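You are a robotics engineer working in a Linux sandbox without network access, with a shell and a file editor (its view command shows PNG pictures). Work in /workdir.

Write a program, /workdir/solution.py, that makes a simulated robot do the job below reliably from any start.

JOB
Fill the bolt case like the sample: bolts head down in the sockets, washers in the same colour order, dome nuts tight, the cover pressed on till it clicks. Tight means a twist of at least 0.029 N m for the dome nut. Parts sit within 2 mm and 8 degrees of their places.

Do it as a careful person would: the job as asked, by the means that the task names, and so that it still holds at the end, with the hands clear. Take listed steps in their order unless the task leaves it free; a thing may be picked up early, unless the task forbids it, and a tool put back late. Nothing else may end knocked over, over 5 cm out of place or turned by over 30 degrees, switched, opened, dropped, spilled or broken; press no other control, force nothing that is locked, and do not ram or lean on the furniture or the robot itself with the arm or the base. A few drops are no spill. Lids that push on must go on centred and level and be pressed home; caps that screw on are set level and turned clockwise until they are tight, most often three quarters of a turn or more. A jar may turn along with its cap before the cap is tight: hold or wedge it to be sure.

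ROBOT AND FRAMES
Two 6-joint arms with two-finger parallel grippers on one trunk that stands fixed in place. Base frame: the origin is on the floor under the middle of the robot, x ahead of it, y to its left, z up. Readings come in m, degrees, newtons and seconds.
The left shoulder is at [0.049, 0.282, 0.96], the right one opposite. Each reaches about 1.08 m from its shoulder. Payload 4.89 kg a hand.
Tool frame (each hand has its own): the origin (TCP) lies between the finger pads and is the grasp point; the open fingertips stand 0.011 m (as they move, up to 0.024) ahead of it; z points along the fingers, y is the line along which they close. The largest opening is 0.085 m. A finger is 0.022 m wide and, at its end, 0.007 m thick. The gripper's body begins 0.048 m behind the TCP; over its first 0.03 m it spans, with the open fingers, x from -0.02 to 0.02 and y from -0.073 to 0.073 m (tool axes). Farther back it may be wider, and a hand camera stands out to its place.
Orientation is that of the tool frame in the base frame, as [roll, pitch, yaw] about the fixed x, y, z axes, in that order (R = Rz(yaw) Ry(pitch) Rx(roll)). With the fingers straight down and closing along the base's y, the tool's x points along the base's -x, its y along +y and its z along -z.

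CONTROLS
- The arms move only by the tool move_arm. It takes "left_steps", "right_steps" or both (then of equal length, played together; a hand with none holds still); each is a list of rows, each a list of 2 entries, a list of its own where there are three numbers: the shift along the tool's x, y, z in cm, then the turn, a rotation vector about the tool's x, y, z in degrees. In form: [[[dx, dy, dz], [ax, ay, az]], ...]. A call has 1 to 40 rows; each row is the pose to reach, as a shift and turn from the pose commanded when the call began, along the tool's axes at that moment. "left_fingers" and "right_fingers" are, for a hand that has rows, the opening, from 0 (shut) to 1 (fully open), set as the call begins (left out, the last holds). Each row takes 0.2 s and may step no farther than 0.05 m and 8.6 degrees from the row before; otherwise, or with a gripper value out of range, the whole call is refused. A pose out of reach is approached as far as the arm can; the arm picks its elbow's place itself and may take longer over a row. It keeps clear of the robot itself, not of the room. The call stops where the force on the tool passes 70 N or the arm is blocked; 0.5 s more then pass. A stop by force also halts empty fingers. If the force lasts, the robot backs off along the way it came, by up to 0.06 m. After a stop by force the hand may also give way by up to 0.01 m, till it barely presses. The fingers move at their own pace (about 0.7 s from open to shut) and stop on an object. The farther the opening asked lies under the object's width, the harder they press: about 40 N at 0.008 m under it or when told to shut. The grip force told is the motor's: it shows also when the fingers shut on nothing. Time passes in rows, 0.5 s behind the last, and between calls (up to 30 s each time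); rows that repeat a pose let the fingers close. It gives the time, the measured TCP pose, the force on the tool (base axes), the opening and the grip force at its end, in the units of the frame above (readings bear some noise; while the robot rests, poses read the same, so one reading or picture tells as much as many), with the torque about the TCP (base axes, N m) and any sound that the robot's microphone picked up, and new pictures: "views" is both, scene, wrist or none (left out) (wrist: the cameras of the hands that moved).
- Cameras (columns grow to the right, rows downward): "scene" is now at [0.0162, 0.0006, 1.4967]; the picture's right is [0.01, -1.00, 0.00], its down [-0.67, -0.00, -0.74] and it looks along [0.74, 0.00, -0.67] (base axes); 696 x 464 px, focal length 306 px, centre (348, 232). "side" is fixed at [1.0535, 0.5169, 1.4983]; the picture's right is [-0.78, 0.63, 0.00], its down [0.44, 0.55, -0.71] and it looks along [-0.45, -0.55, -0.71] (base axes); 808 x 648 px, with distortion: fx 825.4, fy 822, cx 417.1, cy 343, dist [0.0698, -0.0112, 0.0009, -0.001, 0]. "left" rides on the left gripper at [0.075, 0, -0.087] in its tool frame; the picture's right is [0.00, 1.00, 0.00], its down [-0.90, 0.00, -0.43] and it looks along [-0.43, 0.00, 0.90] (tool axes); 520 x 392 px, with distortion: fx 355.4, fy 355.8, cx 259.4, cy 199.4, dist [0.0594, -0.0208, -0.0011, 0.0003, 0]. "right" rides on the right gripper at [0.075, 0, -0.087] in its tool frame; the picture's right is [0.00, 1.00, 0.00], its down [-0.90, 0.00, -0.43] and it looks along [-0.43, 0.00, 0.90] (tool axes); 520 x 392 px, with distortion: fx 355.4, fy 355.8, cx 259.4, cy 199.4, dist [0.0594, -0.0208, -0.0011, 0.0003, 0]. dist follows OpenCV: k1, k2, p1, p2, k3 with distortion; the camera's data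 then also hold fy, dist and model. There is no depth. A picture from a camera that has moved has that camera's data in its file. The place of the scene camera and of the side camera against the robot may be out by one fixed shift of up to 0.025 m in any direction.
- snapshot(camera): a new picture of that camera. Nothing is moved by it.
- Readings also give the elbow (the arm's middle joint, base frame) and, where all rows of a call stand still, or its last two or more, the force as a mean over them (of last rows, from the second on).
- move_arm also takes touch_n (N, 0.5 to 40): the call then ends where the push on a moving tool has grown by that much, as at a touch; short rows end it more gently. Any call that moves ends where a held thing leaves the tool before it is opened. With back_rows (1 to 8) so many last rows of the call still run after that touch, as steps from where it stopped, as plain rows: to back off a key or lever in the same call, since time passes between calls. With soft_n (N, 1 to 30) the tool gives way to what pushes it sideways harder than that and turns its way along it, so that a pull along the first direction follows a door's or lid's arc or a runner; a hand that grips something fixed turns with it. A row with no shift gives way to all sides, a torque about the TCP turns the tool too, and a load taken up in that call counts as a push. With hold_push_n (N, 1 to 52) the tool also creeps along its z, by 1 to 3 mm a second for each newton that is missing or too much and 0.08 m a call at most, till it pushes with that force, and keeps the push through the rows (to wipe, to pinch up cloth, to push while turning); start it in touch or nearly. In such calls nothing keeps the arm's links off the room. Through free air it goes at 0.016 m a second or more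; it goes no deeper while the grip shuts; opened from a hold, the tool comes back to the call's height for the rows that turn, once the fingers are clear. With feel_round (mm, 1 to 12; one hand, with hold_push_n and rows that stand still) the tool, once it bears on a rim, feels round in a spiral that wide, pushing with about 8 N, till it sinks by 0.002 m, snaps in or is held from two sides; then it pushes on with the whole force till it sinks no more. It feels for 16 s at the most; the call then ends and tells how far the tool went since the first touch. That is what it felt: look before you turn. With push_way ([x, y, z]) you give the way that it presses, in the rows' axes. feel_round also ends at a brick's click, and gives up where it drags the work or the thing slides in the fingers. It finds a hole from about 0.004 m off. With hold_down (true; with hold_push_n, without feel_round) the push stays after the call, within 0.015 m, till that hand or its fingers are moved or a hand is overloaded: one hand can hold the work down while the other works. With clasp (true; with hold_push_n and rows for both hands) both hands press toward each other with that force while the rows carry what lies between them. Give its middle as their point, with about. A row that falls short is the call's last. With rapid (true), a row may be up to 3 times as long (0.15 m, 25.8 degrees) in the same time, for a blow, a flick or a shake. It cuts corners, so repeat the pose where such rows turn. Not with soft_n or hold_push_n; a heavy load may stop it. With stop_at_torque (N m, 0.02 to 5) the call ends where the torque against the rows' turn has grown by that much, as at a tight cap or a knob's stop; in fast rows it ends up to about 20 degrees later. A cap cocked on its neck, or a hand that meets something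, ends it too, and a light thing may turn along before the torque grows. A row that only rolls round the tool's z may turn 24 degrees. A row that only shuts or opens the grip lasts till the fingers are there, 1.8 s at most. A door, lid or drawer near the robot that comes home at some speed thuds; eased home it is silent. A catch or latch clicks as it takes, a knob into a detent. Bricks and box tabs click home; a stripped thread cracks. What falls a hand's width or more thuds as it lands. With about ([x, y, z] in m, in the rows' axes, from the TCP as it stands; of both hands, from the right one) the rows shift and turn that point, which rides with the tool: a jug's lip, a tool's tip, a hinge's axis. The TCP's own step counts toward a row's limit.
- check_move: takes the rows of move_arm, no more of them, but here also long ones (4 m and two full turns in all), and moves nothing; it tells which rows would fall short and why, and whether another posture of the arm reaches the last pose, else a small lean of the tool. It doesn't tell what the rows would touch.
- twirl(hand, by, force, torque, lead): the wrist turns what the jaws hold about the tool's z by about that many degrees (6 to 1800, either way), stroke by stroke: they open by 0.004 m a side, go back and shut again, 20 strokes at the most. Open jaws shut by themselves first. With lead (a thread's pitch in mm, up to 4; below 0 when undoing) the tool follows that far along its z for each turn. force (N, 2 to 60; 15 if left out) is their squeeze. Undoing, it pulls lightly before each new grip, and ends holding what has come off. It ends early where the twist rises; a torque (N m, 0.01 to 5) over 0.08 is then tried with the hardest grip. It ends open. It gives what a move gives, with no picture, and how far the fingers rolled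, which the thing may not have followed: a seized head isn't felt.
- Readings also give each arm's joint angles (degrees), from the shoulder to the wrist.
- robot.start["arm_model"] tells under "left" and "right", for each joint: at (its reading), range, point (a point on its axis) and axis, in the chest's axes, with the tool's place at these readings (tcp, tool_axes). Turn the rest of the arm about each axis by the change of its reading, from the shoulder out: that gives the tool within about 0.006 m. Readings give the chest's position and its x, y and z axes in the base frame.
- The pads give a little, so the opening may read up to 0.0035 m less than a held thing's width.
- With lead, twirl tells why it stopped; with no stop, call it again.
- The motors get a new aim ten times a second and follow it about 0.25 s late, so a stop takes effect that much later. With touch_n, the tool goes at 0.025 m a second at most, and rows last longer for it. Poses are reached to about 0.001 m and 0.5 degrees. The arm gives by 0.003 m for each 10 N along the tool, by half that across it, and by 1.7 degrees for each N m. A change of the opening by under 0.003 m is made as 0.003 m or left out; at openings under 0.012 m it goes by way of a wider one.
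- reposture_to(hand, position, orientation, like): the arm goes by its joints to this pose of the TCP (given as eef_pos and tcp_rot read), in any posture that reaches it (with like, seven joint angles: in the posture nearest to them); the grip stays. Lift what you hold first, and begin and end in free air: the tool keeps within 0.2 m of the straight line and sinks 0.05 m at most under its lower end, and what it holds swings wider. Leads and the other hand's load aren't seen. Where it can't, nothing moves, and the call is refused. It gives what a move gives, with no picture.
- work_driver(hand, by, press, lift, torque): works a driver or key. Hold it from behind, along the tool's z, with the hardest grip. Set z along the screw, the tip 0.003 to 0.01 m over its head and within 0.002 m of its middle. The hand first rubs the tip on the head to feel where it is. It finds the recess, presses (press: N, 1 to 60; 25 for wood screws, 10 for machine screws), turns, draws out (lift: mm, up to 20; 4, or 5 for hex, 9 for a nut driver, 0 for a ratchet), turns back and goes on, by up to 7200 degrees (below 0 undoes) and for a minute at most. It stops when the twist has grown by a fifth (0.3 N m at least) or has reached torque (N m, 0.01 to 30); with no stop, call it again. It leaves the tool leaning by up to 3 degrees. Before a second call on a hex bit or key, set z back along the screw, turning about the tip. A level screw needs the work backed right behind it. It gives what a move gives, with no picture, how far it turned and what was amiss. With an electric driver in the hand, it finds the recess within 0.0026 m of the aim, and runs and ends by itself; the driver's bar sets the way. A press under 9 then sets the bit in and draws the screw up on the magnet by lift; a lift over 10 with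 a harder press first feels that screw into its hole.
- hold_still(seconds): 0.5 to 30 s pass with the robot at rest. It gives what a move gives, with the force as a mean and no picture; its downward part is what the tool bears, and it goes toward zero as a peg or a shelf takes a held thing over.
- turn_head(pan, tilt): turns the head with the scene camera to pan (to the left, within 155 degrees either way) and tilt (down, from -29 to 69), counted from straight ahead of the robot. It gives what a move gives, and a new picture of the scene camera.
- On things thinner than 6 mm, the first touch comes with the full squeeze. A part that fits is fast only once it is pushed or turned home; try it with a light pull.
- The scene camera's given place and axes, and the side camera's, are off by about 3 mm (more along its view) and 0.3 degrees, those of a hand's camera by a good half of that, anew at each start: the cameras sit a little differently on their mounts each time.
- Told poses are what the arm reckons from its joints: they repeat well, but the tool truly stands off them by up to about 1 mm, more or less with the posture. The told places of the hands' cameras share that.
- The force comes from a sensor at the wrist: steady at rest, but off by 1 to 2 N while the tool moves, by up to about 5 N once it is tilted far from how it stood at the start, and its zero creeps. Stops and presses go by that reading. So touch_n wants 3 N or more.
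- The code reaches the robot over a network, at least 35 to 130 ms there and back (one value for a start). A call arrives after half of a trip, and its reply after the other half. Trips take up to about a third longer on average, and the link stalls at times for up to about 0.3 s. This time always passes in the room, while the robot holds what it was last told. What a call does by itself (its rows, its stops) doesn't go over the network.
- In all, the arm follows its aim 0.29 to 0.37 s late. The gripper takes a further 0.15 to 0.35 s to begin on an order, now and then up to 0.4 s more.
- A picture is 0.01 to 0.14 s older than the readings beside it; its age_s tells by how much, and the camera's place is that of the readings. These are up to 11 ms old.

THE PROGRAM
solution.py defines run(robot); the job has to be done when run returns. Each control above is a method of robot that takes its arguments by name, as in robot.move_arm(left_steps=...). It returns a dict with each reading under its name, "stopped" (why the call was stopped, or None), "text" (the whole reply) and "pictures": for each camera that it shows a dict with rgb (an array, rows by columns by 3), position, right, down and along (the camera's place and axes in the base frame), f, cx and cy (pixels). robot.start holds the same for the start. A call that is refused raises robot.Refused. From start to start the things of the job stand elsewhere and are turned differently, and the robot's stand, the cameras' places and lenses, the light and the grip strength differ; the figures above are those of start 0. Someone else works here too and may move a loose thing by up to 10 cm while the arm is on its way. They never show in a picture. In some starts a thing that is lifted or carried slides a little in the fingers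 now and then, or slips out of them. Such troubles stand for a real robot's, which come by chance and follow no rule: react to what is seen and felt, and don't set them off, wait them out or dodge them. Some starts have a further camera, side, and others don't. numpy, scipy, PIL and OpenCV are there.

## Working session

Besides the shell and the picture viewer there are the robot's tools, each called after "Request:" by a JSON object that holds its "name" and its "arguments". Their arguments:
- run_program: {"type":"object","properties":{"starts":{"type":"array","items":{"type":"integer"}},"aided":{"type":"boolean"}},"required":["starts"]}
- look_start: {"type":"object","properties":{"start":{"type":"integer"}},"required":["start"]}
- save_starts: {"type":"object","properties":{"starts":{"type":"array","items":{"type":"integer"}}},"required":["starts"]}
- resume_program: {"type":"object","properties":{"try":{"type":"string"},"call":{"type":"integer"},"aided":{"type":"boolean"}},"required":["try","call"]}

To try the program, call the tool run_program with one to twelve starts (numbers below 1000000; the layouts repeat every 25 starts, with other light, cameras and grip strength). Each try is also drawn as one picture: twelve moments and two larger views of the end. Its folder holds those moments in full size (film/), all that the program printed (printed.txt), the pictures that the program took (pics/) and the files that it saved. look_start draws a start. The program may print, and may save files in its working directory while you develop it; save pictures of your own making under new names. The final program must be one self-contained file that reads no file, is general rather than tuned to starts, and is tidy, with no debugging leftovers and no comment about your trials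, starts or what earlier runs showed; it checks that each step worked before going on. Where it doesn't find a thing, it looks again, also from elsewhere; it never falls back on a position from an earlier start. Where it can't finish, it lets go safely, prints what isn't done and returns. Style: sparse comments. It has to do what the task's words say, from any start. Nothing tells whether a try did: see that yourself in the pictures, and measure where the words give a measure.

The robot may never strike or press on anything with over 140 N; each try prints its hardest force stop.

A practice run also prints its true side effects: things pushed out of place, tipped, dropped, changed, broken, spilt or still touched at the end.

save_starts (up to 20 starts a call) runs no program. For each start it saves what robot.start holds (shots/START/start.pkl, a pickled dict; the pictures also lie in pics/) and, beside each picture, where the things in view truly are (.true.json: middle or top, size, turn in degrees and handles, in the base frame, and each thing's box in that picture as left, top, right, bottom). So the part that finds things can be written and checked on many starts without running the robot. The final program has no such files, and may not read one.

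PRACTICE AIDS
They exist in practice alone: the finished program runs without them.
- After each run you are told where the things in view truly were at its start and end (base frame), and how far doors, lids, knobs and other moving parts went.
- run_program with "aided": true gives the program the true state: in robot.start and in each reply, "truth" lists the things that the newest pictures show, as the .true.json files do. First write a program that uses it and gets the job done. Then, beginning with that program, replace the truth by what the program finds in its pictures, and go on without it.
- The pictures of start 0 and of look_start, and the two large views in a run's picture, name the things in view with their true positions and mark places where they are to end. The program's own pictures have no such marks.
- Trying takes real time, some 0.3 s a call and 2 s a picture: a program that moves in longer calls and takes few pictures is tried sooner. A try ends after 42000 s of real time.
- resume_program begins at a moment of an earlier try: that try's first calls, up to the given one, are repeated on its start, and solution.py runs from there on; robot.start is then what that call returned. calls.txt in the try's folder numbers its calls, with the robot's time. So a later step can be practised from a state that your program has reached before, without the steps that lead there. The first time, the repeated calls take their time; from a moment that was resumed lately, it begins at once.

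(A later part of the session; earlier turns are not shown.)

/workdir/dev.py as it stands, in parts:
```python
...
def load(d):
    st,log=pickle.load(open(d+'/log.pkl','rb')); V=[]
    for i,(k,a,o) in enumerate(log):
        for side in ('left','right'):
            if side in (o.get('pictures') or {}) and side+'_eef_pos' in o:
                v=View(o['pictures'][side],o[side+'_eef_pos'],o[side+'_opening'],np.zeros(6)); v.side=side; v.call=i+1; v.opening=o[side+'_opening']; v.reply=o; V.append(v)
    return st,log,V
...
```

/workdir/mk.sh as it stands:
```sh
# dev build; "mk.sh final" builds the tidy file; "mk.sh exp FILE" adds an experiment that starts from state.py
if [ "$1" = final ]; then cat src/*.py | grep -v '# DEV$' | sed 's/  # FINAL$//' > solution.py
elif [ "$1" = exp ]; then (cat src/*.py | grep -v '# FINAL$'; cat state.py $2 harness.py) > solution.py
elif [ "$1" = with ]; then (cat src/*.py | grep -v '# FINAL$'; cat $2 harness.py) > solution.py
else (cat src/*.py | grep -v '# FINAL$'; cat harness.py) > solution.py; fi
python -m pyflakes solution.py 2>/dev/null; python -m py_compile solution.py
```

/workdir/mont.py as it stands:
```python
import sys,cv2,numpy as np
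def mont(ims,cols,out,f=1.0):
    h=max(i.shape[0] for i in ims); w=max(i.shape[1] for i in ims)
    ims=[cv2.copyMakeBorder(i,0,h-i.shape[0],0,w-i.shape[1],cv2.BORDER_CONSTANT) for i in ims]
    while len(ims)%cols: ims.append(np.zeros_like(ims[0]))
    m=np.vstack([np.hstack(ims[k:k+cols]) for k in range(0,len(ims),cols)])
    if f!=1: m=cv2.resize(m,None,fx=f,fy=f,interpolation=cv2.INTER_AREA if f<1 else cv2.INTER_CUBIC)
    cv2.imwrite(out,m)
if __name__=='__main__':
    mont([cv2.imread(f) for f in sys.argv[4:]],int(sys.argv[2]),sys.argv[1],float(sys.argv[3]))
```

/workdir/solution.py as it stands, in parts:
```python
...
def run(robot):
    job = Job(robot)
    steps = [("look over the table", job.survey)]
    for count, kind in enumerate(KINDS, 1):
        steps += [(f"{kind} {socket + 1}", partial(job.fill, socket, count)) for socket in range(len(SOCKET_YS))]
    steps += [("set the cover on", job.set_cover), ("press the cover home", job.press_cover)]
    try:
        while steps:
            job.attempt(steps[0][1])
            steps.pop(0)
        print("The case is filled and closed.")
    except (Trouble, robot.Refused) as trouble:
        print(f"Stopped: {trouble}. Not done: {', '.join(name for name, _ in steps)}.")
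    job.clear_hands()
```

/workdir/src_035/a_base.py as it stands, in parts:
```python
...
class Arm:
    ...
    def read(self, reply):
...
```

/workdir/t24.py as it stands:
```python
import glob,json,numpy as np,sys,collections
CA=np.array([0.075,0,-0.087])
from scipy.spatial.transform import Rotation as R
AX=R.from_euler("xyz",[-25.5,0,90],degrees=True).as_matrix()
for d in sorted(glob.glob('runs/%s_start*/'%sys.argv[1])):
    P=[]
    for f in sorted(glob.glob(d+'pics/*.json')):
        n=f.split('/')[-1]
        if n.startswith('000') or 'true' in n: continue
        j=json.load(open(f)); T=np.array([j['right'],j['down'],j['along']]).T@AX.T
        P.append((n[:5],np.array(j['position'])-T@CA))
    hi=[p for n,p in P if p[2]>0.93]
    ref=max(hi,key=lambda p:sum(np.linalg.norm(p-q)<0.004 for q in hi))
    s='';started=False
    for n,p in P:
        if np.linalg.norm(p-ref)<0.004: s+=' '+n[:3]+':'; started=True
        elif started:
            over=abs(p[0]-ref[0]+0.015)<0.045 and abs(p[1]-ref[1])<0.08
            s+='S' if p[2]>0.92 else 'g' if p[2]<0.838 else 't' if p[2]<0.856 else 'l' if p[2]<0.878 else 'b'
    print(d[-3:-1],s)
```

Request:
{"name": "run_program", "arguments": {"starts": [47,48,49,50,51,52,53,54,55,56,57,58]}}

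```text
start 47: the program ran to its end; ended at 1077 s after 458 calls; force stops 0; side effects: none; picture: runs/039_start47/film.png
truly, at the start (base frame, m): short plate bolt middle [0.849, 0.174, 0.808], turned -102.0 degrees; blue trim washer middle [0.759, 0.233, 0.803], turned -152.0 degrees; short plate bolt middle [0.845, 0.206, 0.808], turned -148.0 degrees; red trim washer middle [0.719, 0.238, 0.803], turned -178.0 degrees; short plate bolt middle [0.828, -0.164, 0.808], turned -33.0 degrees; purple trim washer middle [0.74, 0.336, 0.803], turned -17.0 degrees; short plate bolt middle [0.776, -0.119, 0.808], turned -95.0 degrees; green trim washer middle [0.83, 0.248, 0.803], turned 142.0 degrees; dome nut middle [0.823, -0.092, 0.806], turned 132.0 degrees; dome nut middle [0.802, 0.205, 0.806], turned -78.0 degrees; dome nut middle [0.689, -0.059, 0.806], turned 174.0 degrees; dome nut middle [0.701, -0.101, 0.806], turned 84.0 degrees; clear case cover middle [0.7, 0.074, 0.817], turned -96.0 degrees
truly, at the end (base frame, m): short plate bolt middle [0.8, 0.102, 0.821], turned 87.0 degrees; blue trim washer middle [0.8, 0.102, 0.82], turned 10.0 degrees; short plate bolt middle [0.8, 0.064, 0.821], turned -32.0 degrees; red trim washer middle [0.8, 0.064, 0.82], turned -79.0 degrees; short plate bolt middle [0.8, 0.026, 0.821], turned 147.0 degrees; purple trim washer middle [0.8, 0.027, 0.82], turned 146.0 degrees; short plate bolt middle [0.8, -0.012, 0.821], turned 147.0 degrees; green trim washer middle [0.8, -0.012, 0.82], turned 6.0 degrees; dome nut middle [0.8, 0.064, 0.829], turned -135.0 degrees; dome nut middle [0.8, -0.012, 0.829], turned 135.0 degrees; dome nut middle [0.8, 0.102, 0.829], turned -19.0 degrees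; dome nut middle [0.8, 0.026, 0.829], turned -122.0 degrees; clear case cover middle [0.8, 0.045, 0.824], turned -90.0 degrees
truly, parts that move: parcel scale tare button slides from 0 (shut) to 2 (open) mm: -0 at the start, -0 to -0 on the way, -0 at the end
The case is filled and closed.

start 48: the program ran to its end; ended at 1115 s after 476 calls; force stops 0; side effects: none; picture: runs/039_start48/film.png
truly, at the start (base frame, m): short plate bolt middle [0.849, 0.295, 0.808], turned 99.0 degrees; blue trim washer middle [0.821, 0.36, 0.803], turned 65.0 degrees; short plate bolt middle [0.823, -0.083, 0.808], turned 26.0 degrees; red trim washer middle [0.698, 0.183, 0.803], turned -71.0 degrees; short plate bolt middle [0.796, 0.202, 0.808], turned -30.0 degrees; purple trim washer middle [0.83, 0.255, 0.803], turned 99.0 degrees; short plate bolt middle [0.805, 0.171, 0.808], turned -7.0 degrees; green trim washer middle [0.74, 0.281, 0.803], turned 131.0 degrees; dome nut middle [0.711, -0.161, 0.806], turned 164.0 degrees; dome nut middle [0.864, -0.081, 0.806], turned 87.0 degrees; dome nut middle [0.771, -0.086, 0.806], turned 175.0 degrees; dome nut middle [0.674, -0.146, 0.806], turned -145.0 degrees; clear case cover middle [0.715, -0.004, 0.817], turned 91.0 degrees; bolt case tray middle [0.8, 0.045, 0.81], turned -90.0 degrees
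truly, at the end (base frame, m): short plate bolt middle [0.8, -0.012, 0.821], turned -33.0 degrees; blue trim washer middle [0.801, 0.101, 0.82], turned -119.0 degrees; short plate bolt middle [0.8, 0.064, 0.821], turned 146.0 degrees; red trim washer middle [0.8, 0.064, 0.82], turned 103.0 degrees; short plate bolt middle [0.801, 0.026, 0.821], turned 147.0 degrees; purple trim washer middle [0.801, 0.026, 0.82], turned -97.0 degrees; short plate bolt middle [0.8, 0.102, 0.821], turned -153.0 degrees; green trim washer middle [0.8, -0.012, 0.82], turned -4.0 degrees; dome nut middle [0.8, -0.012, 0.829], turned 33.0 degrees; dome nut middle [0.8, 0.064, 0.829], turned -137.0 degrees; dome nut middle [0.8, 0.102, 0.829], turned -17.0 degrees; dome nut middle [0.801, 0.026, 0.829], turned 26.0 degrees; clear case cover middle [0.8, 0.045, 0.824], turned 90.0 degrees
truly, parts that move: parcel scale tare button slides from 0 (shut) to 2 (open) mm: -0 at the start, -0 to -0 on the way, -0 at the end; navy box lid turns from 0 (shut) to 150 (open) degrees: -0 at the start, -0 to -0 on the way, -0 at the end
The case is filled and closed.

start 49: the program ran to its end; ended at 1403 s after 529 calls; force stops 0; side effects: none; picture: runs/039_start49/film.png
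truly, at the start (base frame, m): short plate bolt middle [0.762, 0.171, 0.808], turned 31.0 degrees; blue trim washer middle [0.745, 0.13, 0.803], turned 143.0 degrees; short plate bolt middle [0.953, 0.172, 0.808], turned -134.0 degrees; red trim washer middle [0.759, 0.074, 0.803], turned 48.0 degrees; short plate bolt middle [0.931, 0.078, 0.808], turned 142.0 degrees; purple trim washer middle [0.906, 0.208, 0.803], turned 86.0 degrees; short plate bolt middle [0.742, 0.014, 0.808], turned 180.0 degrees; green trim washer middle [0.807, 0.186, 0.803], turned 140.0 degrees; dome nut middle [0.706, -0.035, 0.806], turned 33.0 degrees; dome nut middle [0.885, -0.274, 0.806], turned -178.0 degrees; dome nut middle [0.791, 0.034, 0.806], turned 139.0 degrees; dome nut middle [0.803, -0.251, 0.806], turned 5.0 degrees; clear case cover middle [0.766, -0.128, 0.817], turned -83.0 degrees; bolt case tray middle [0.85, -0.105, 0.81], turned -90.0 degrees
truly, at the end (base frame, m): short plate bolt middle [0.85, -0.124, 0.821], turned -154.0 degrees; blue trim washer middle [0.85, -0.049, 0.82], turned -4.0 degrees; short plate bolt middle [0.85, -0.086, 0.821], turned -93.0 degrees; red trim washer middle [0.85, -0.086, 0.82], turned -148.0 degrees; short plate bolt middle [0.85, -0.048, 0.821], turned 27.0 degrees; purple trim washer middle [0.85, -0.124, 0.82], turned -145.0 degrees; short plate bolt middle [0.85, -0.162, 0.821], turned -32.0 degrees; green trim washer middle [0.85, -0.163, 0.82], turned -56.0 degrees; dome nut middle [0.85, -0.162, 0.829], turned -160.0 degrees; dome nut middle [0.85, -0.124, 0.829], turned -27.0 degrees; dome nut middle [0.85, -0.048, 0.829], turned 151.0 degrees; dome nut middle [0.85, -0.086, 0.829], turned -160.0 degrees; clear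 case cover middle [0.85, -0.105, 0.824], turned -90.0 degrees
truly, parts that move: parcel scale tare button slides from 0 (shut) to 2 (open) mm: -0 at the start, -0 to -0 on the way, -0 at the end; navy box lid turns from 0 (shut) to 150 (open) degrees: -0 at the start, -0 to -0 on the way, -0 at the end
The case is filled and closed.

start 50: the program ran to its end; ended at 1170 s after 456 calls; force stops 0; side effects: none; picture: runs/039_start50/film.png
truly, at the start (base frame, m): short plate bolt middle [0.772, 0.265, 0.808], turned 87.0 degrees; blue trim washer middle [0.706, 0.177, 0.803], turned 92.0 degrees; short plate bolt middle [0.742, -0.201, 0.808], turned 65.0 degrees; red trim washer middle [0.768, 0.203, 0.803], turned 68.0 degrees; short plate bolt middle [0.817, 0.252, 0.808], turned -137.0 degrees; purple trim washer middle [0.736, 0.255, 0.803], turned -92.0 degrees; short plate bolt middle [0.705, 0.217, 0.808], turned 70.0 degrees; green trim washer middle [0.811, 0.146, 0.803], turned 136.0 degrees; dome nut middle [0.778, -0.147, 0.806], turned -98.0 degrees; dome nut middle [0.867, -0.206, 0.806], turned 45.0 degrees; dome nut middle [0.912, -0.23, 0.806], turned 61.0 degrees; dome nut middle [0.782, -0.201, 0.806], turned 43.0 degrees; clear case cover middle [0.716, 0.051, 0.817], turned -86.0 degrees; bolt case tray middle [0.8, -0.005, 0.81], turned -90.0 degrees
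truly, at the end (base frame, m): short plate bolt middle [0.8, 0.013, 0.821], turned -93.0 degrees; blue trim washer middle [0.8, 0.051, 0.82], turned -46.0 degrees; short plate bolt middle [0.8, -0.024, 0.821], turned -92.0 degrees; red trim washer middle [0.8, 0.013, 0.82], turned -125.0 degrees; short plate bolt middle [0.8, -0.062, 0.821], turned 87.0 degrees; purple trim washer middle [0.801, -0.024, 0.82], turned 54.0 degrees; short plate bolt middle [0.8, 0.052, 0.821], turned -33.0 degrees; green trim washer middle [0.8, -0.063, 0.82], turned -2.0 degrees; dome nut middle [0.8, 0.052, 0.829], turned 153.0 degrees; dome nut middle [0.8, -0.024, 0.829], turned -147.0 degrees; dome nut middle [0.8, 0.013, 0.829], turned -147.0 degrees; dome nut middle [0.8, -0.062, 0.829], turned -102.0 degrees; clear case cover middle [0.8, -0.006, 0.824], turned -90.0 degrees
truly, parts that move: parcel scale tare button slides from 0 (shut) to 2 (open) mm: -0 at the start, -0 to -0 on the way, -0 at the end
The case is filled and closed.

start 51: the program ran to its end; ended at 1271 s after 405 calls; force stops 0; side effects: sets case on the floor; sets bolt0 on the floor; sets bolt1 on the floor; sets bolt2 is still touched; picture: runs/039_start51/film.png
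truly, at the start (base frame, m): short plate bolt middle [0.837, 0.061, 0.808], turned -94.0 degrees; blue trim washer middle [0.915, 0.105, 0.803], turned -131.0 degrees; short plate bolt middle [0.683, 0.089, 0.808], turned 82.0 degrees; red trim washer middle [0.756, 0.052, 0.803], turned -7.0 degrees; short plate bolt middle [0.71, 0.164, 0.808], turned -148.0 degrees; purple trim washer middle [0.897, 0.039, 0.803], turned -68.0 degrees; short plate bolt middle [0.878, 0.077, 0.808], turned 40.0 degrees; green trim washer middle [0.744, 0.117, 0.803], turned -45.0 degrees; dome nut middle [0.762, -0.336, 0.806], turned -81.0 degrees; dome nut middle [0.87, -0.277, 0.806], turned 122.0 degrees; dome nut middle [0.832, -0.253, 0.806], turned 130.0 degrees; dome nut middle [0.766, -0.246, 0.806], turned -117.0 degrees; clear case cover middle [0.691, -0.128, 0.817], turned 79.0 degrees; bolt case tray middle [0.8, -0.105, 0.81], turned -90.0 degrees
truly, at the end (base frame, m): short plate bolt middle [-0.278, -0.118, 0.004], turned -102.0 degrees; blue trim washer middle [0.915, 0.105, 0.803], turned -131.0 degrees; short plate bolt middle [0.815, -0.429, 0.004], turned 175.0 degrees; red trim washer middle [0.71, 0.024, 0.803], turned -6.0 degrees; short plate bolt middle [0.131, 0.033, 0.144], turned -78.0 degrees; purple trim washer middle [0.897, 0.039, 0.803], turned -68.0 degrees; short plate bolt middle [0.663, -0.002, 0.808], turned 11.0 degrees; green trim washer middle [0.744, 0.117, 0.803], turned -45.0 degrees; dome nut middle [0.762, -0.336, 0.806], turned -81.0 degrees; dome nut middle [0.87, -0.277, 0.806], turned 122.0 degrees; dome nut middle [0.832, -0.253, 0.806], turned 130.0 degrees; dome nut middle [0.766, -0.246, 0.806], turned -117.0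 degrees; clear case cover middle [0.694, -0.13, 0.817], turned 76.0 degrees
truly, parts that move: parcel scale tare button slides from 0 (shut) to 2 (open) mm: -0 at the start, -0 to -0 on the way, -0 at the end
Stopped: socket 4 doesn't take its bolt. Not done: bolt 4, washer 1, washer 2, washer 3, washer 4, nut 1, nut 2, nut 3, nut 4, set the cover on, press the cover home.

start 52: the program ran to its end; ended at 1182 s after 465 calls; force stops 0; side effects: none; picture: runs/039_start52/film.png
truly, at the start (base frame, m): short plate bolt middle [0.833, 0.203, 0.808], turned 121.0 degrees; blue trim washer middle [0.746, 0.175, 0.803], turned 81.0 degrees; short plate bolt middle [0.677, 0.217, 0.808], turned 168.0 degrees; red trim washer middle [0.695, -0.213, 0.803], turned 168.0 degrees; short plate bolt middle [0.893, 0.197, 0.808], turned -120.0 degrees; purple trim washer middle [0.687, 0.132, 0.803], turned -166.0 degrees; short plate bolt middle [0.901, -0.162, 0.808], turned 154.0 degrees; green trim washer middle [0.793, 0.284, 0.803], turned -128.0 degrees; dome nut middle [0.737, -0.167, 0.806], turned 64.0 degrees; dome nut middle [0.869, -0.235, 0.806], turned 37.0 degrees; dome nut middle [0.768, -0.229, 0.806], turned 64.0 degrees; dome nut middle [0.866, -0.133, 0.806], turned 162.0 degrees; clear case cover middle [0.708, -0.029, 0.817], turned -93.0 degrees; bolt case tray middle [0.8, -0.005, 0.81], turned -90.0 degrees
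truly, at the end (base frame, m): short plate bolt middle [0.8, 0.052, 0.821], turned -153.0 degrees; blue trim washer middle [0.8, 0.052, 0.82], turned -161.0 degrees; short plate bolt middle [0.8, -0.062, 0.821], turned 28.0 degrees; red trim washer middle [0.8, 0.014, 0.82], turned 58.0 degrees; short plate bolt middle [0.8, 0.014, 0.821], turned 86.0 degrees; purple trim washer middle [0.8, -0.024, 0.82], turned 20.0 degrees; short plate bolt middle [0.8, -0.024, 0.821], turned -33.0 degrees; green trim washer middle [0.8, -0.062, 0.82], turned 76.0 degrees; dome nut middle [0.8, -0.062, 0.829], turned -67.0 degrees; dome nut middle [0.8, -0.024, 0.829], turned -148.0 degrees; dome nut middle [0.8, 0.014, 0.829], turned -90.0 degrees; dome nut middle [0.8, 0.052, 0.829], turned -104.0 degrees; clear case cover middle [0.8, -0.005, 0.824], turned -90.0 degrees
truly, parts that move: parcel scale tare button slides from 0 (shut) to 2 (open) mm: -0 at the start, -0 to -0 on the way, -0 at the end
The case is filled and closed.

start 53: the program ran to its end; ended at 1074 s after 438 calls; force stops 0; side effects: none; picture: runs/039_start53/film.png
truly, at the start (base frame, m): short plate bolt middle [0.869, 0.39, 0.808], turned -93.0 degrees; blue trim washer middle [0.884, 0.345, 0.803], turned 110.0 degrees; short plate bolt middle [0.967, 0.234, 0.808], turned 139.0 degrees; red trim washer middle [0.819, 0.27, 0.803], turned 166.0 degrees; short plate bolt middle [0.839, -0.094, 0.808], turned -77.0 degrees; purple trim washer middle [0.73, 0.321, 0.803], turned -97.0 degrees; short plate bolt middle [0.856, 0.262, 0.808], turned 110.0 degrees; green trim washer middle [0.962, -0.045, 0.803], turned -93.0 degrees; dome nut middle [0.798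, -0.066, 0.806], turned -76.0 degrees; dome nut middle [0.774, -0.096, 0.806], turned -50.0 degrees; dome nut middle [0.973, -0.088, 0.806], turned -86.0 degrees; dome nut middle [0.837, -0.131, 0.806], turned -127.0 degrees; clear case cover middle [0.754, 0.1, 0.817], turned -97.0 degrees
truly, at the end (base frame, m): short plate bolt middle [0.85, 0.076, 0.821], turned 147.0 degrees; blue trim washer middle [0.85, 0.151, 0.82], turned -86.0 degrees; short plate bolt middle [0.85, 0.151, 0.821], turned -33.0 degrees; red trim washer middle [0.85, 0.113, 0.82], turned 29.0 degrees; short plate bolt middle [0.85, 0.114, 0.821], turned 147.0 degrees; purple trim washer middle [0.851, 0.075, 0.82], turned 125.0 degrees; short plate bolt middle [0.85, 0.038, 0.821], turned -33.0 degrees; green trim washer middle [0.85, 0.037, 0.82], turned 129.0 degrees; dome nut middle [0.85, 0.076, 0.829], turned 172.0 degrees; dome nut middle [0.85, 0.038, 0.829], turned 173.0 degrees; dome nut middle [0.85, 0.151, 0.829], turned -176.0 degrees; dome nut middle [0.85, 0.114, 0.829], turned 125.0 degrees; clear case cover middle [0.85, 0.095, 0.824], turned -90.0 degrees
truly, parts that move: parcel scale tare button slides from 0 (shut) to 2 (open) mm: -0 at the start, -0 to -0 on the way, -0 at the end; navy box lid turns from 0 (shut) to 150 (open) degrees: -0 at the start, -0 to -0 on the way, -0 at the end
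The case is filled and closed.

start 54: the program ran to its end; ended at 1094 s after 446 calls; force stops 0; side effects: none; picture: runs/039_start54/film.png
truly, at the start (base frame, m): short plate bolt middle [0.892, 0.211, 0.808], turned -103.0 degrees; blue trim washer middle [0.888, 0.352, 0.803], turned -178.0 degrees; short plate bolt middle [0.728, 0.299, 0.808], turned 174.0 degrees; red trim washer middle [0.766, 0.322, 0.803], turned -28.0 degrees; short plate bolt middle [0.92, 0.26, 0.808], turned -75.0 degrees; purple trim washer middle [0.792, 0.252, 0.803], turned -44.0 degrees; short plate bolt middle [0.789, 0.2, 0.808], turned -64.0 degrees; green trim washer middle [0.73, 0.155, 0.803], turned 19.0 degrees; dome nut middle [0.848, -0.118, 0.806], turned -47.0 degrees; dome nut middle [0.809, -0.136, 0.806], turned -10.0 degrees; dome nut middle [0.77, 0.152, 0.806], turned 79.0 degrees; dome nut middle [0.927, 0.191, 0.806], turned -146.0 degrees; clear case cover middle [0.755, 0.023, 0.817], turned -100.0 degrees; bolt case tray middle [0.85, 0.045, 0.81], turned -90.0 degrees
truly, at the end (base frame, m): short plate bolt middle [0.85, 0.102, 0.821], turned 87.0 degrees; blue trim washer middle [0.849, 0.102, 0.82], turned -14.0 degrees; short plate bolt middle [0.85, 0.026, 0.821], turned -33.0 degrees; red trim washer middle [0.85, 0.063, 0.82], turned -161.0 degrees; short plate bolt middle [0.85, -0.012, 0.821], turned 87.0 degrees; purple trim washer middle [0.85, 0.025, 0.82], turned 122.0 degrees; short plate bolt middle [0.85, 0.064, 0.821], turned 147.0 degrees; green trim washer middle [0.85, -0.013, 0.82], turned -154.0 degrees; dome nut middle [0.85, 0.102, 0.829], turned 111.0 degrees; dome nut middle [0.85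, 0.064, 0.829], turned -128.0 degrees; dome nut middle [0.85, -0.012, 0.829], turned -130.0 degrees; dome nut middle [0.85, 0.026, 0.829], turned 49.0 degrees; clear case cover middle [0.85, 0.045, 0.824], turned -90.0 degrees
truly, parts that move: parcel scale tare button slides from 0 (shut) to 2 (open) mm: -0 at the start, -0 to -0 on the way, -0 at the end; navy box lid turns from 0 (shut) to 150 (open) degrees: -0 at the start, -0 to -0 on the way, -0 at the end
The case is filled and closed.

start 55: the program ran to its end; ended at 1222 s after 478 calls; force stops 0; side effects: none; picture: runs/039_start55/film.png
truly, at the start (base frame, m): short plate bolt middle [0.923, -0.121, 0.808], turned 96.0 degrees; blue trim washer middle [0.793, 0.222, 0.803], turned 159.0 degrees; short plate bolt middle [0.813, 0.153, 0.808], turned 24.0 degrees; red trim washer middle [0.79, -0.139, 0.803], turned 139.0 degrees; short plate bolt middle [0.859, 0.271, 0.808], turned 46.0 degrees; purple trim washer middle [0.908, 0.162, 0.803], turned 172.0 degrees; short plate bolt middle [0.727, 0.108, 0.808], turned -37.0 degrees; green trim washer middle [0.95, 0.16, 0.803], turned 29.0 degrees; dome nut middle [0.923, -0.237, 0.806], turned -69.0 degrees; dome nut middle [0.779, -0.199, 0.806], turned 170.0 degrees; dome nut middle [0.794, 0.12, 0.806], turned -144.0 degrees; dome nut middle [0.751, -0.163, 0.806], turned 76.0 degrees; clear case cover middle [0.747, -0.011, 0.817], turned -90.0 degrees
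truly, at the end (base frame, m): short plate bolt middle [0.85, 0.052, 0.821], turned -153.0 degrees; blue trim washer middle [0.85, 0.052, 0.82], turned -38.0 degrees; short plate bolt middle [0.85, 0.014, 0.821], turned -32.0 degrees; red trim washer middle [0.851, 0.014, 0.82], turned 19.0 degrees; short plate bolt middle [0.85, -0.024, 0.821], turned 147.0 degrees; purple trim washer middle [0.85, -0.024, 0.82], turned -72.0 degrees; short plate bolt middle [0.85, -0.062, 0.821], turned 148.0 degrees; green trim washer middle [0.851, -0.062, 0.82], turned -157.0 degrees; dome nut middle [0.85, -0.024, 0.829], turned 30.0 degrees; dome nut middle [0.85, -0.062, 0.829], turned -35.0 degrees; dome nut middle [0.85, 0.052, 0.829], turned -4.0 degrees; dome nut middle [0.85, 0.014, 0.829], turned -73.0 degrees; clear case cover middle [0.85, -0.005, 0.824], turned -90.0 degrees
truly, parts that move: parcel scale tare button slides from 0 (shut) to 2 (open) mm: -0 at the start, -0 to -0 on the way, -0 at the end
The case is filled and closed.

start 56: the program ran to its end; ended at 1131 s after 457 calls; force stops 0; side effects: none; picture: runs/039_start56/film.png
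truly, at the start (base frame, m): short plate bolt middle [0.665, 0.003, 0.808], turned 46.0 degrees; blue trim washer middle [0.77, 0.162, 0.803], turned -53.0 degrees; short plate bolt middle [0.877, 0.123, 0.808], turned 130.0 degrees; red trim washer middle [0.725, 0.141, 0.803], turned 71.0 degrees; short plate bolt middle [0.673, 0.154, 0.808], turned 154.0 degrees; purple trim washer middle [0.814, 0.139, 0.803], turned 48.0 degrees; short plate bolt middle [0.922, 0.118, 0.808], turned 60.0 degrees; green trim washer middle [0.889, 0.081, 0.803], turned 105.0 degrees; dome nut middle [0.765, -0.254, 0.806], turned 137.0 degrees; dome nut middle [0.717, -0.248, 0.806], turned -3.0 degrees; dome nut middle [0.907, -0.284, 0.806], turned 137.0 degrees; dome nut middle [0.718, -0.278, 0.806], turned 122.0 degrees; clear case cover middle [0.703, -0.119, 0.817], turned -96.0 degrees; bolt case tray middle [0.8, -0.055, 0.81], turned -90.0 degrees; finished sample middle [0.895, -0.055, 0.834], turned -90.0 degrees
truly, at the end (base frame, m): short plate bolt middle [0.8, -0.113, 0.821], turned -154.0 degrees; blue trim washer middle [0.8, 0.002, 0.82], turned -178.0 degrees; short plate bolt middle [0.8, -0.036, 0.821], turned -34.0 degrees; red trim washer middle [0.8, -0.036, 0.82], turned -70.0 degrees; short plate bolt middle [0.8, -0.075, 0.821], turned 26.0 degrees; purple trim washer middle [0.801, -0.075, 0.82], turned -90.0 degrees; short plate bolt middle [0.8, 0.001, 0.821], turned -94.0 degrees; green trim washer middle [0.8, -0.112, 0.82], turned -49.0 degrees; dome nut middle [0.8, -0.075, 0.829], turned 16.0 degrees; dome nut middle [0.8, -0.036, 0.829], turned -162.0 degrees; dome nut middle [0.8, -0.113, 0.829], turned -43.0 degrees; dome nut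 middle [0.8, 0.001, 0.829], turned -28.0 degrees; clear case cover middle [0.8, -0.056, 0.824], turned -90.0 degrees
truly, parts that move: parcel scale tare button slides from 0 (shut) to 2 (open) mm: -0 at the start, -0 to -0 on the way, -0 at the end
The case is filled and closed.

start 57: the program ran to its end; ended at 1197 s after 477 calls; force stops 0; side effects: none; picture: runs/039_start57/film.png
truly, at the start (base frame, m): short plate bolt middle [0.83, -0.159, 0.808], turned 138.0 degrees; blue trim washer middle [0.718, 0.144, 0.803], turned -161.0 degrees; short plate bolt middle [0.734, 0.279, 0.808], turned -97.0 degrees; red trim washer middle [0.9, 0.183, 0.803], turned 20.0 degrees; short plate bolt middle [0.875, 0.112, 0.808], turned 148.0 degrees; purple trim washer middle [0.716, 0.057, 0.803], turned 126.0 degrees; short plate bolt middle [0.778, 0.16, 0.808], turned -94.0 degrees; green trim washer middle [0.836, 0.304, 0.803], turned 140.0 degrees; dome nut middle [0.79, -0.209, 0.806], turned -23.0 degrees; dome nut middle [0.754, -0.198, 0.806], turned -16.0 degrees; dome nut middle [0.886, -0.244, 0.806], turned 18.0 degrees; dome nut middle [0.754, -0.152, 0.806], turned -172.0 degrees; clear case cover middle [0.699, -0.064, 0.817], turned -94.0 degrees; cardboard offcut middle [0.975, 0.25, 0.801], turned -80.0 degrees; bolt case tray middle [0.8, -0.005, 0.81], turned -90.0 degrees; navy box lid middle [0.999, 0.482, 0.839], turned to -0.0 degrees (shut 0.0, open 150.0)
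truly, at the end (base frame, m): short plate bolt middle [0.8, -0.062, 0.821], turned 27.0 degrees; blue trim washer middle [0.8, 0.052, 0.82], turned 18.0 degrees; short plate bolt middle [0.8, -0.025, 0.821], turned 147.0 degrees; red trim washer middle [0.8, 0.014, 0.82], turned 14.0 degrees; short plate bolt middle [0.8, 0.052, 0.821], turned 27.0 degrees; purple trim washer middle [0.801, -0.025, 0.82], turned -33.0 degrees; short plate bolt middle [0.8, 0.013, 0.821], turned -93.0 degrees; green trim washer middle [0.8, -0.063, 0.82], turned 7.0 degrees; dome nut middle [0.8, -0.062, 0.829], turned -159.0 degrees; dome nut middle [0.8, -0.025, 0.829], turned -145.0 degrees; dome nut middle [0.8, 0.051, 0.829], turned -146.0 degrees; dome nut middle [0.8, 0.013, 0.829], turned 165.0 degrees; clear case cover middle [0.8, -0.006, 0.824], turned -90.0 degrees
truly, parts that move: navy box lid turns from 0 (shut) to 150 (open) degrees: -0 at the start, -0 to -0 on the way, -0 at the end; parcel scale tare button slides from 0 (shut) to 2 (open) mm: -0 at the start, -0 to -0 on the way, -0 at the end
The case is filled and closed.

start 58: the program ran to its end; ended at 1154 s after 456 calls; force stops 0; side effects: none; picture: runs/039_start58/film.png
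truly, at the start (base frame, m): short plate bolt middle [0.964, 0.216, 0.808], turned -83.0 degrees; blue trim washer middle [0.801, 0.184, 0.803], turned -160.0 degrees; short plate bolt middle [0.711, -0.018, 0.808], turned 64.0 degrees; red trim washer middle [0.882, 0.297, 0.803], turned 141.0 degrees; short plate bolt middle [0.927, -0.129, 0.808], turned -20.0 degrees; purple trim washer middle [0.731, 0.149, 0.803], turned 107.0 degrees; short plate bolt middle [0.769, 0.265, 0.808], turned 36.0 degrees; green trim washer middle [0.885, 0.207, 0.803], turned -62.0 degrees; dome nut middle [0.821, -0.199, 0.806], turned 85.0 degrees; dome nut middle [0.778, 0.112, 0.806], turned -8.0 degrees; dome nut middle [0.901, -0.177, 0.806], turned -8.0 degrees; dome nut middle [0.754, -0.242, 0.806], turned 35.0 degrees; clear case cover middle [0.767, -0.005, 0.817], turned -85.0 degrees; bolt case tray middle [0.85, -0.005, 0.81], turned -90.0 degrees
truly, at the end (base frame, m): short plate bolt middle [0.85, 0.014, 0.821], turned 27.0 degrees; blue trim washer middle [0.85, 0.052, 0.82], turned 23.0 degrees; short plate bolt middle [0.85, -0.062, 0.821], turned -92.0 degrees; red trim washer middle [0.85, 0.013, 0.82], turned -115.0 degrees; short plate bolt middle [0.85, 0.052, 0.821], turned 86.0 degrees; purple trim washer middle [0.85, -0.024, 0.82], turned -28.0 degrees; short plate bolt middle [0.85, -0.024, 0.821], turned -93.0 degrees; green trim washer middle [0.85, -0.062, 0.82], turned 98.0 degrees; dome nut middle [0.85, -0.024, 0.829], turned -29.0 degrees; dome nut middle [0.85, 0.052, 0.829], turned 164.0 degrees; dome nut middle [0.85, 0.014, 0.829], turned 89.0 degrees; dome nut middle [0.85, -0.062, 0.829], turned -169.0 degrees; clear case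 cover middle [0.85, -0.005, 0.824], turned -90.0 degrees
truly, parts that move: parcel scale tare button slides from 0 (shut) to 2 (open) mm: -0 at the start, -0 to -0 on the way, -0 at the end; navy box lid turns from 0 (shut) to 150 (open) degrees: -0 at the start, -0 to -0 on the way, -0 at the end
The case is filled and closed.
```

```bash
cd /workdir && python t24.py 039 | cut -c1-210; python - <<'E'
import cv2,glob,numpy as np
from mont import mont
ims=[]
for f in sorted(glob.glob('runs/039_start51/pics/*.png')):
    n=int(f.split('/')[-1][:3])
    if n>=100 and len(ims)<32:
        im=cv2.resize(cv2.imread(f)[40:340,80:440],(216,180),interpolation=cv2.INTER_AREA); cv2.putText(im,'%d'%(n),(3,14),0,0.45,(0,255,255),1); ims.append(im)
mont(ims,8,'v/a.png',1)
E
```

```text
47  050:lgb 075:lgb 099:lgb 120:lgb 136:lgbb 148:lgbb 169:lgbb 184:lgbb 196:lgbtttt 265:lgbttttt 341:lgbtttttt 421:lgbttttt 493:Sgb
48  046:lgb 070:lgb 090:lgb 112:lgb 128:lgbb 147:lgbb 160:lgbb 181:lSlgbb 204:lgbtttt 282:lgbttttt 362:lgbttttt 435:lgbttttt 509:Sgb
49  048:lgb 071:lgb 096:lgb 124:tSlgb 159:lgb 177:lgbS 184:lgbb 197:lgbb 213:lgbb 225:lgbb 237:lgbttttt 317:lgbttttt 388:lgbttttt 460:SlglSlglglgbtttt 567:Sgb
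50  048:lgb 073:lgb 090:lgb 112:lgb 137:lgbb 159:lgbb 182:lgbb 199:lgbb 213:lgbtttt 280:lgbttttt 352:lgbttttt 422:lgbtttt 491:Stb
51  049:lgb 073:lgb 090:lgb 109:tSlgb 143:tSlgb 173:tSlgb 204:lgb 229:tSlgb 261:tSlgb 290:tSlgb 319:tSlgb 350:tSlgb 381:tS 393:Slglgblgblgblgblgb
52  048:lgb 065:lgb 091:lgb 111:lgb 138:lgbb 156:lgbb 175:lgbb 198:lgbb 213:lgbtttt 291:lgbttttt 362:lgbtttt 427:lgbtttttt 504:Sgb
53  046:lgb 063:lgb 087:lgb 106:lgb 123:lgbb 138:lSlgbb 153:lgbb 166:lgbb 180:lgbtttt 248:lgbtttt 317:lgbtttt 388:Slglgbttttt 474:Stb
54  046:lgb 066:lgb 087:lgb 104:lgb 129:lgbb 144:lgbb 156:lgbb 169:lgbb 183:lgbttttt 257:lgbttttt 335:lgbtttt 402:lgbttttt 481:Stb
55  049:lgb 066:lgb 089:lSlgb 113:lgb 138:lgbb 157:lgbb 181:lgbb 195:lgbb 216:lgbttttt 297:lgbtttttt 373:lgbtttt 440:lgbttttt 513:Stb
56  048:lgb 072:lgb 098:lgb 124:lgb 143:lgbb 160:lgbb 175:lgbb 189:lgbb 212:lgbttttt 287:lgbtttt 353:lgbtttt 426:lgbtttt 493:Stb
57  049:lgb 071:lSlgb 100:lgb 121:lgb 144:lgbb 164:lgbb 176:lgbb 199:lgbb 216:lgbtttt 283:lgbtttt 349:lgbtttttttt 439:lgbttttt 515:Stb
58  048:lgb 067:lgb 087:lgb 115:lgb 134:lgbb 158:lgbb 170:lgbb 185:lgbb 199:lgbttttt 272:lgbtttt 342:lgbtttttt 418:lgbttttt 490:Stb
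```

View /workdir/v/a.png

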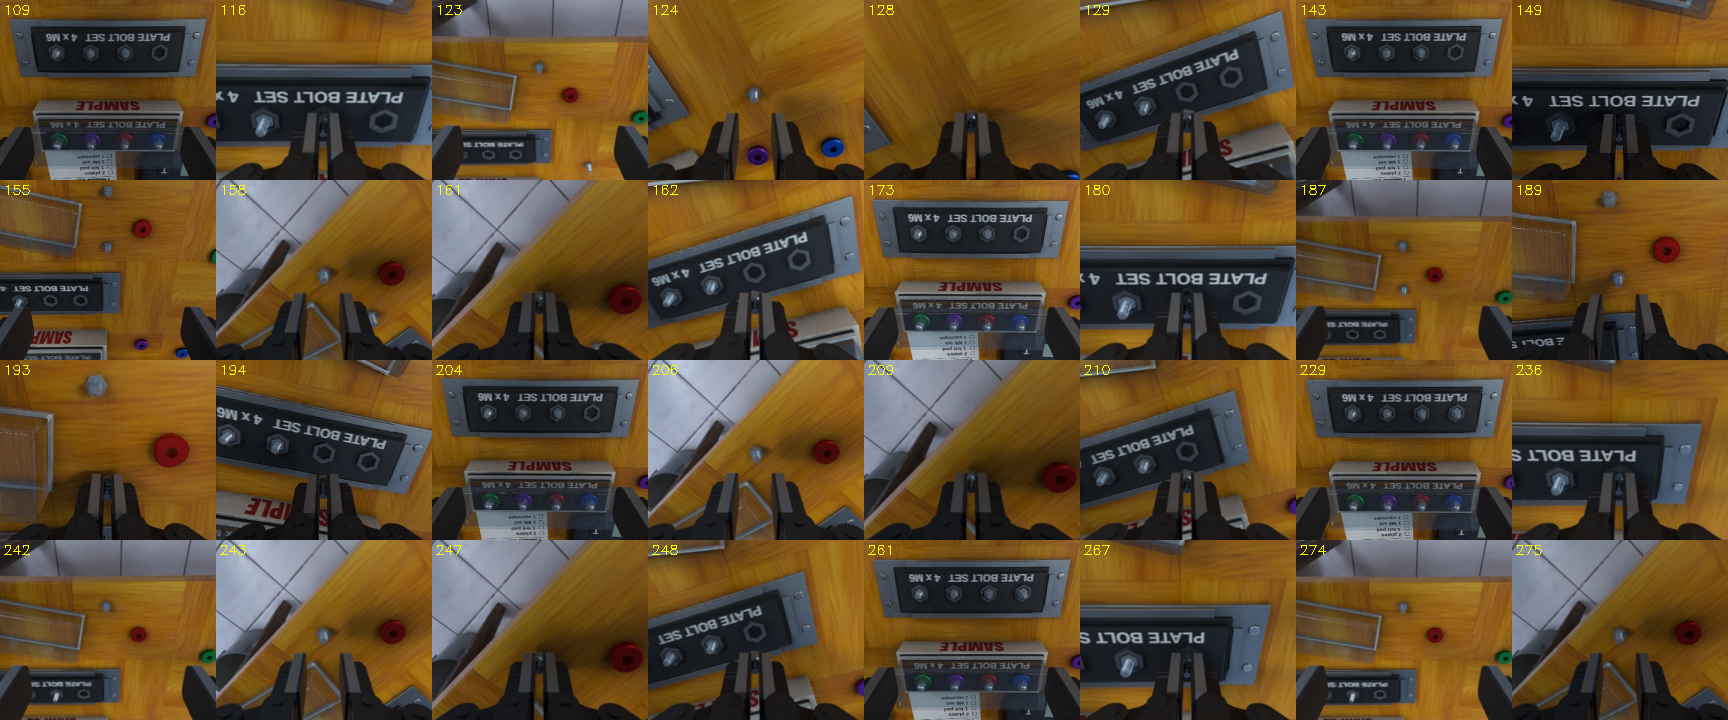

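```bash
cd /workdir && sed -n 1,100p runs/039_start51/calls.txt | awk '{printf "%s:%.1f ", $1,$2-p; p=$2}'; python - <<'E'
import cv2,glob,numpy as np,json
from mont import mont
from scipy.spatial.transform import Rotation as R
AX=R.from_euler("xyz",[-25.5,0,90],degrees=True).as_matrix()
ims=[];print()
for f in sorted(glob.glob('runs/039_start51/pics/*.png')):
    n=int(f.split('/')[-1][:3])
    if n==0: continue
    j=json.load(open(f[:-3]+'json')); T=np.array([j['right'],j['down'],j['along']]).T@AX.T; p=np.array(j['position'])-T@[0.075,0,-0.087]
    if p[2]<0.856 and n<400: print(f.split('/')[-1][:5],'%.1f/%.0f'%(p[2]*1000,np.degrees(np.arccos(min(1,-T[2,2])))),end='; ')
    if n>=360 and len(ims)<8:
        im=cv2.resize(cv2.imread(f),(390,294),interpolation=cv2.INTER_AREA); cv2.putText(im,'%d'%(n),(3,14),0,0.45,(0,255,255),1); ims.append(im)
mont(ims,4,'v/a.png',1)
E
sh mk.sh && sed -i 's/^            job.attempt(steps\[0\]\[1\])/            if steps[0][0]=="washer 1": return\n            job.attempt(steps[0][1])/' solution.py
```

```text
1:2.3 2:2.9 3:1.9 4:4.2 5:10.6 6:8.2 7:3.5 8:3.5 9:3.5 10:3.5 11:4.5 12:1.9 13:3.0 14:1.5 15:2.1 16:5.7 17:3.3 18:8.2 19:9.0 20:3.5 21:3.5 22:3.5 23:3.5 24:4.5 25:1.9 26:2.7 27:1.5 28:1.3 29:6.6 30:4.1 31:2.1 32:1.3 33:3.7 34:1.2 35:2.7 36:2.3 37:4.3 38:2.3 39:1.1 40:0.9 41:1.1 42:0.9 43:1.0 44:0.9 45:1.1 46:3.0 47:2.1 48:1.1 49:2.1 50:1.5 51:2.8 52:2.3 53:3.2 54:1.3 55:2.6 56:2.1 57:3.7 58:2.4 59:1.0 60:2.6 61:1.9 62:1.1 63:2.1 64:1.5 65:2.8 66:2.1 67:4.3 68:4.8 69:1.4 70:2.7 71:2.3 72:3.5 73:2.3 74:1.1 75:3.1 76:1.8 77:1.1 78:2.1 79:1.5 80:3.5 81:5.5 82:3.7 83:10.8 84:4.9 85:0.9 86:2.3 87:2.2 88:2.3 89:3.6 90:2.2 91:2.7 92:1.9 93:1.3 94:2.7 95:22.2 96:2.1 97:2.7 98:2.3 99:3.3 100:2.3 
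054_r 828.9/1; 078_r 829.9/0; 096_l 836.3/0; 116_l 848.9/6; 128_l 836.4/1; 149_r 842.3/6; 161_l 835.8/0; 180_l 846.6/6; 193_r 829.4/1; 209_l 836.3/1; 236_l 848.9/6; 247_l 836.0/1; 267_l 848.4/6; 278_l 836.1/0; 297_l 846.8/6; 307_l 836.5/1; 326_l 845.0/6; 336_l 835.8/0; 357_l 843.5/6; 367_l 836.6/1; 387_l 840.9/6; 
```

View /workdir/v/a.png

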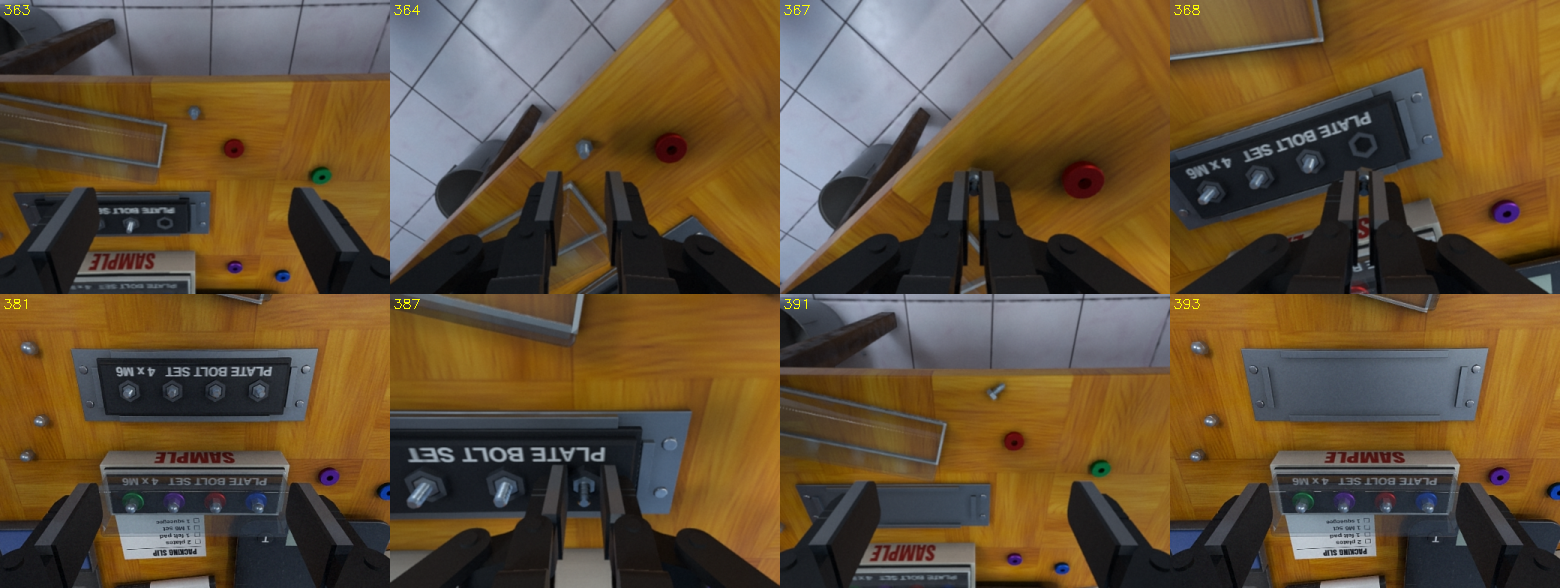

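```bash
cd /workdir && python - <<'E'
import glob,re,numpy as np
D=[];A=[]
for f in sorted(glob.glob('runs/0[123]*/debug.txt')):
    t=dict(re.findall(r'\] (left|right) table (\S+)',open(f).read()))
    if len(t)==2: D.append(abs(float(t['left'])-float(t['right']))*1000); A+=list(map(float,t.values()))
print(len(D),np.sort(D)[-8:].round(1),np.sort(A)[[0,1,-3,-2,-1]])
E
cat > solution.py <<'E'
def run(robot):
    s=robot.start
    print({k:v for k,v in s.items() if k in('stopped','left_eef_pos')})
E
```

```text
74 [1.1 1.1 1.2 1.2 1.3 1.3 1.5 1.6] [0.7985 0.7985 0.8006 0.8006 0.8007]
```

Request:
{"name": "resume_program", "arguments": {"try": "039_start51", "call": 28, "aided": true}}

```text
start 51: the program ran to its end; ended at 109 s after 0 calls; force stops 0; side effects: none; picture: runs/040_start51/film.png
truly, at the start (base frame, m): short plate bolt middle [0.837, 0.061, 0.808], turned -94.0 degrees; blue trim washer middle [0.915, 0.105, 0.803], turned -131.0 degrees; short plate bolt middle [0.683, 0.089, 0.808], turned 82.0 degrees; red trim washer middle [0.756, 0.052, 0.803], turned -7.0 degrees; short plate bolt middle [0.71, 0.164, 0.808], turned -148.0 degrees; purple trim washer middle [0.897, 0.039, 0.803], turned -68.0 degrees; short plate bolt middle [0.878, 0.077, 0.808], turned 40.0 degrees; green trim washer middle [0.744, 0.117, 0.803], turned -45.0 degrees; dome nut middle [0.762, -0.336, 0.806], turned -81.0 degrees; dome nut middle [0.87, -0.277, 0.806], turned 122.0 degrees; dome nut middle [0.832, -0.253, 0.806], turned 130.0 degrees; dome nut middle [0.766, -0.246, 0.806], turned -117.0 degrees; clear case cover middle [0.691, -0.128, 0.817], turned 79.0 degrees; bolt case tray middle [0.8, -0.105, 0.81], turned -90.0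 degrees
truly, at the end (base frame, m): short plate bolt middle [0.837, 0.061, 0.808], turned -94.0 degrees; blue trim washer middle [0.915, 0.105, 0.803], turned -131.0 degrees; short plate bolt middle [0.683, 0.089, 0.808], turned 82.0 degrees; red trim washer middle [0.71, 0.024, 0.803], turned -6.0 degrees; short plate bolt middle [0.71, 0.164, 0.808], turned -148.0 degrees; purple trim washer middle [0.897, 0.039, 0.803], turned -68.0 degrees; short plate bolt middle [0.878, 0.077, 0.808], turned 40.0 degrees; green trim washer middle [0.744, 0.117, 0.803], turned -45.0 degrees; dome nut middle [0.762, -0.336, 0.806], turned -81.0 degrees; dome nut middle [0.87, -0.277, 0.806], turned 122.0 degrees; dome nut middle [0.832, -0.253, 0.806], turned 130.0 degrees; dome nut middle [0.766, -0.246, 0.806], turned -117.0 degrees; clear case cover middle [0.691, -0.128, 0.817], turned 79.0 degrees; bolt case tray middle [0.8, -0.105, 0.81], turned -90.0 degrees; finished sample middle [0.895, -0.105, 0.834], turned -90.0 degrees; parcel scale tare button middle [0.969, -0.025, 0.819], slid to -0.0 (shut 0.0, open 0.002)
truly, parts that move: parcel scale tare button slides from 0 (shut) to 2 (open) mm: -0 at the start, -0 to -0 on the way, -0 at the end
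{'stopped': "stopped in row 4 (left hand): the force on the tool changed by as much as was asked; the commanded pose now lies on the row's line, as far along as the tool got", 'left_eef_pos': [0.7083, 0.0424, 0.8293]}
```

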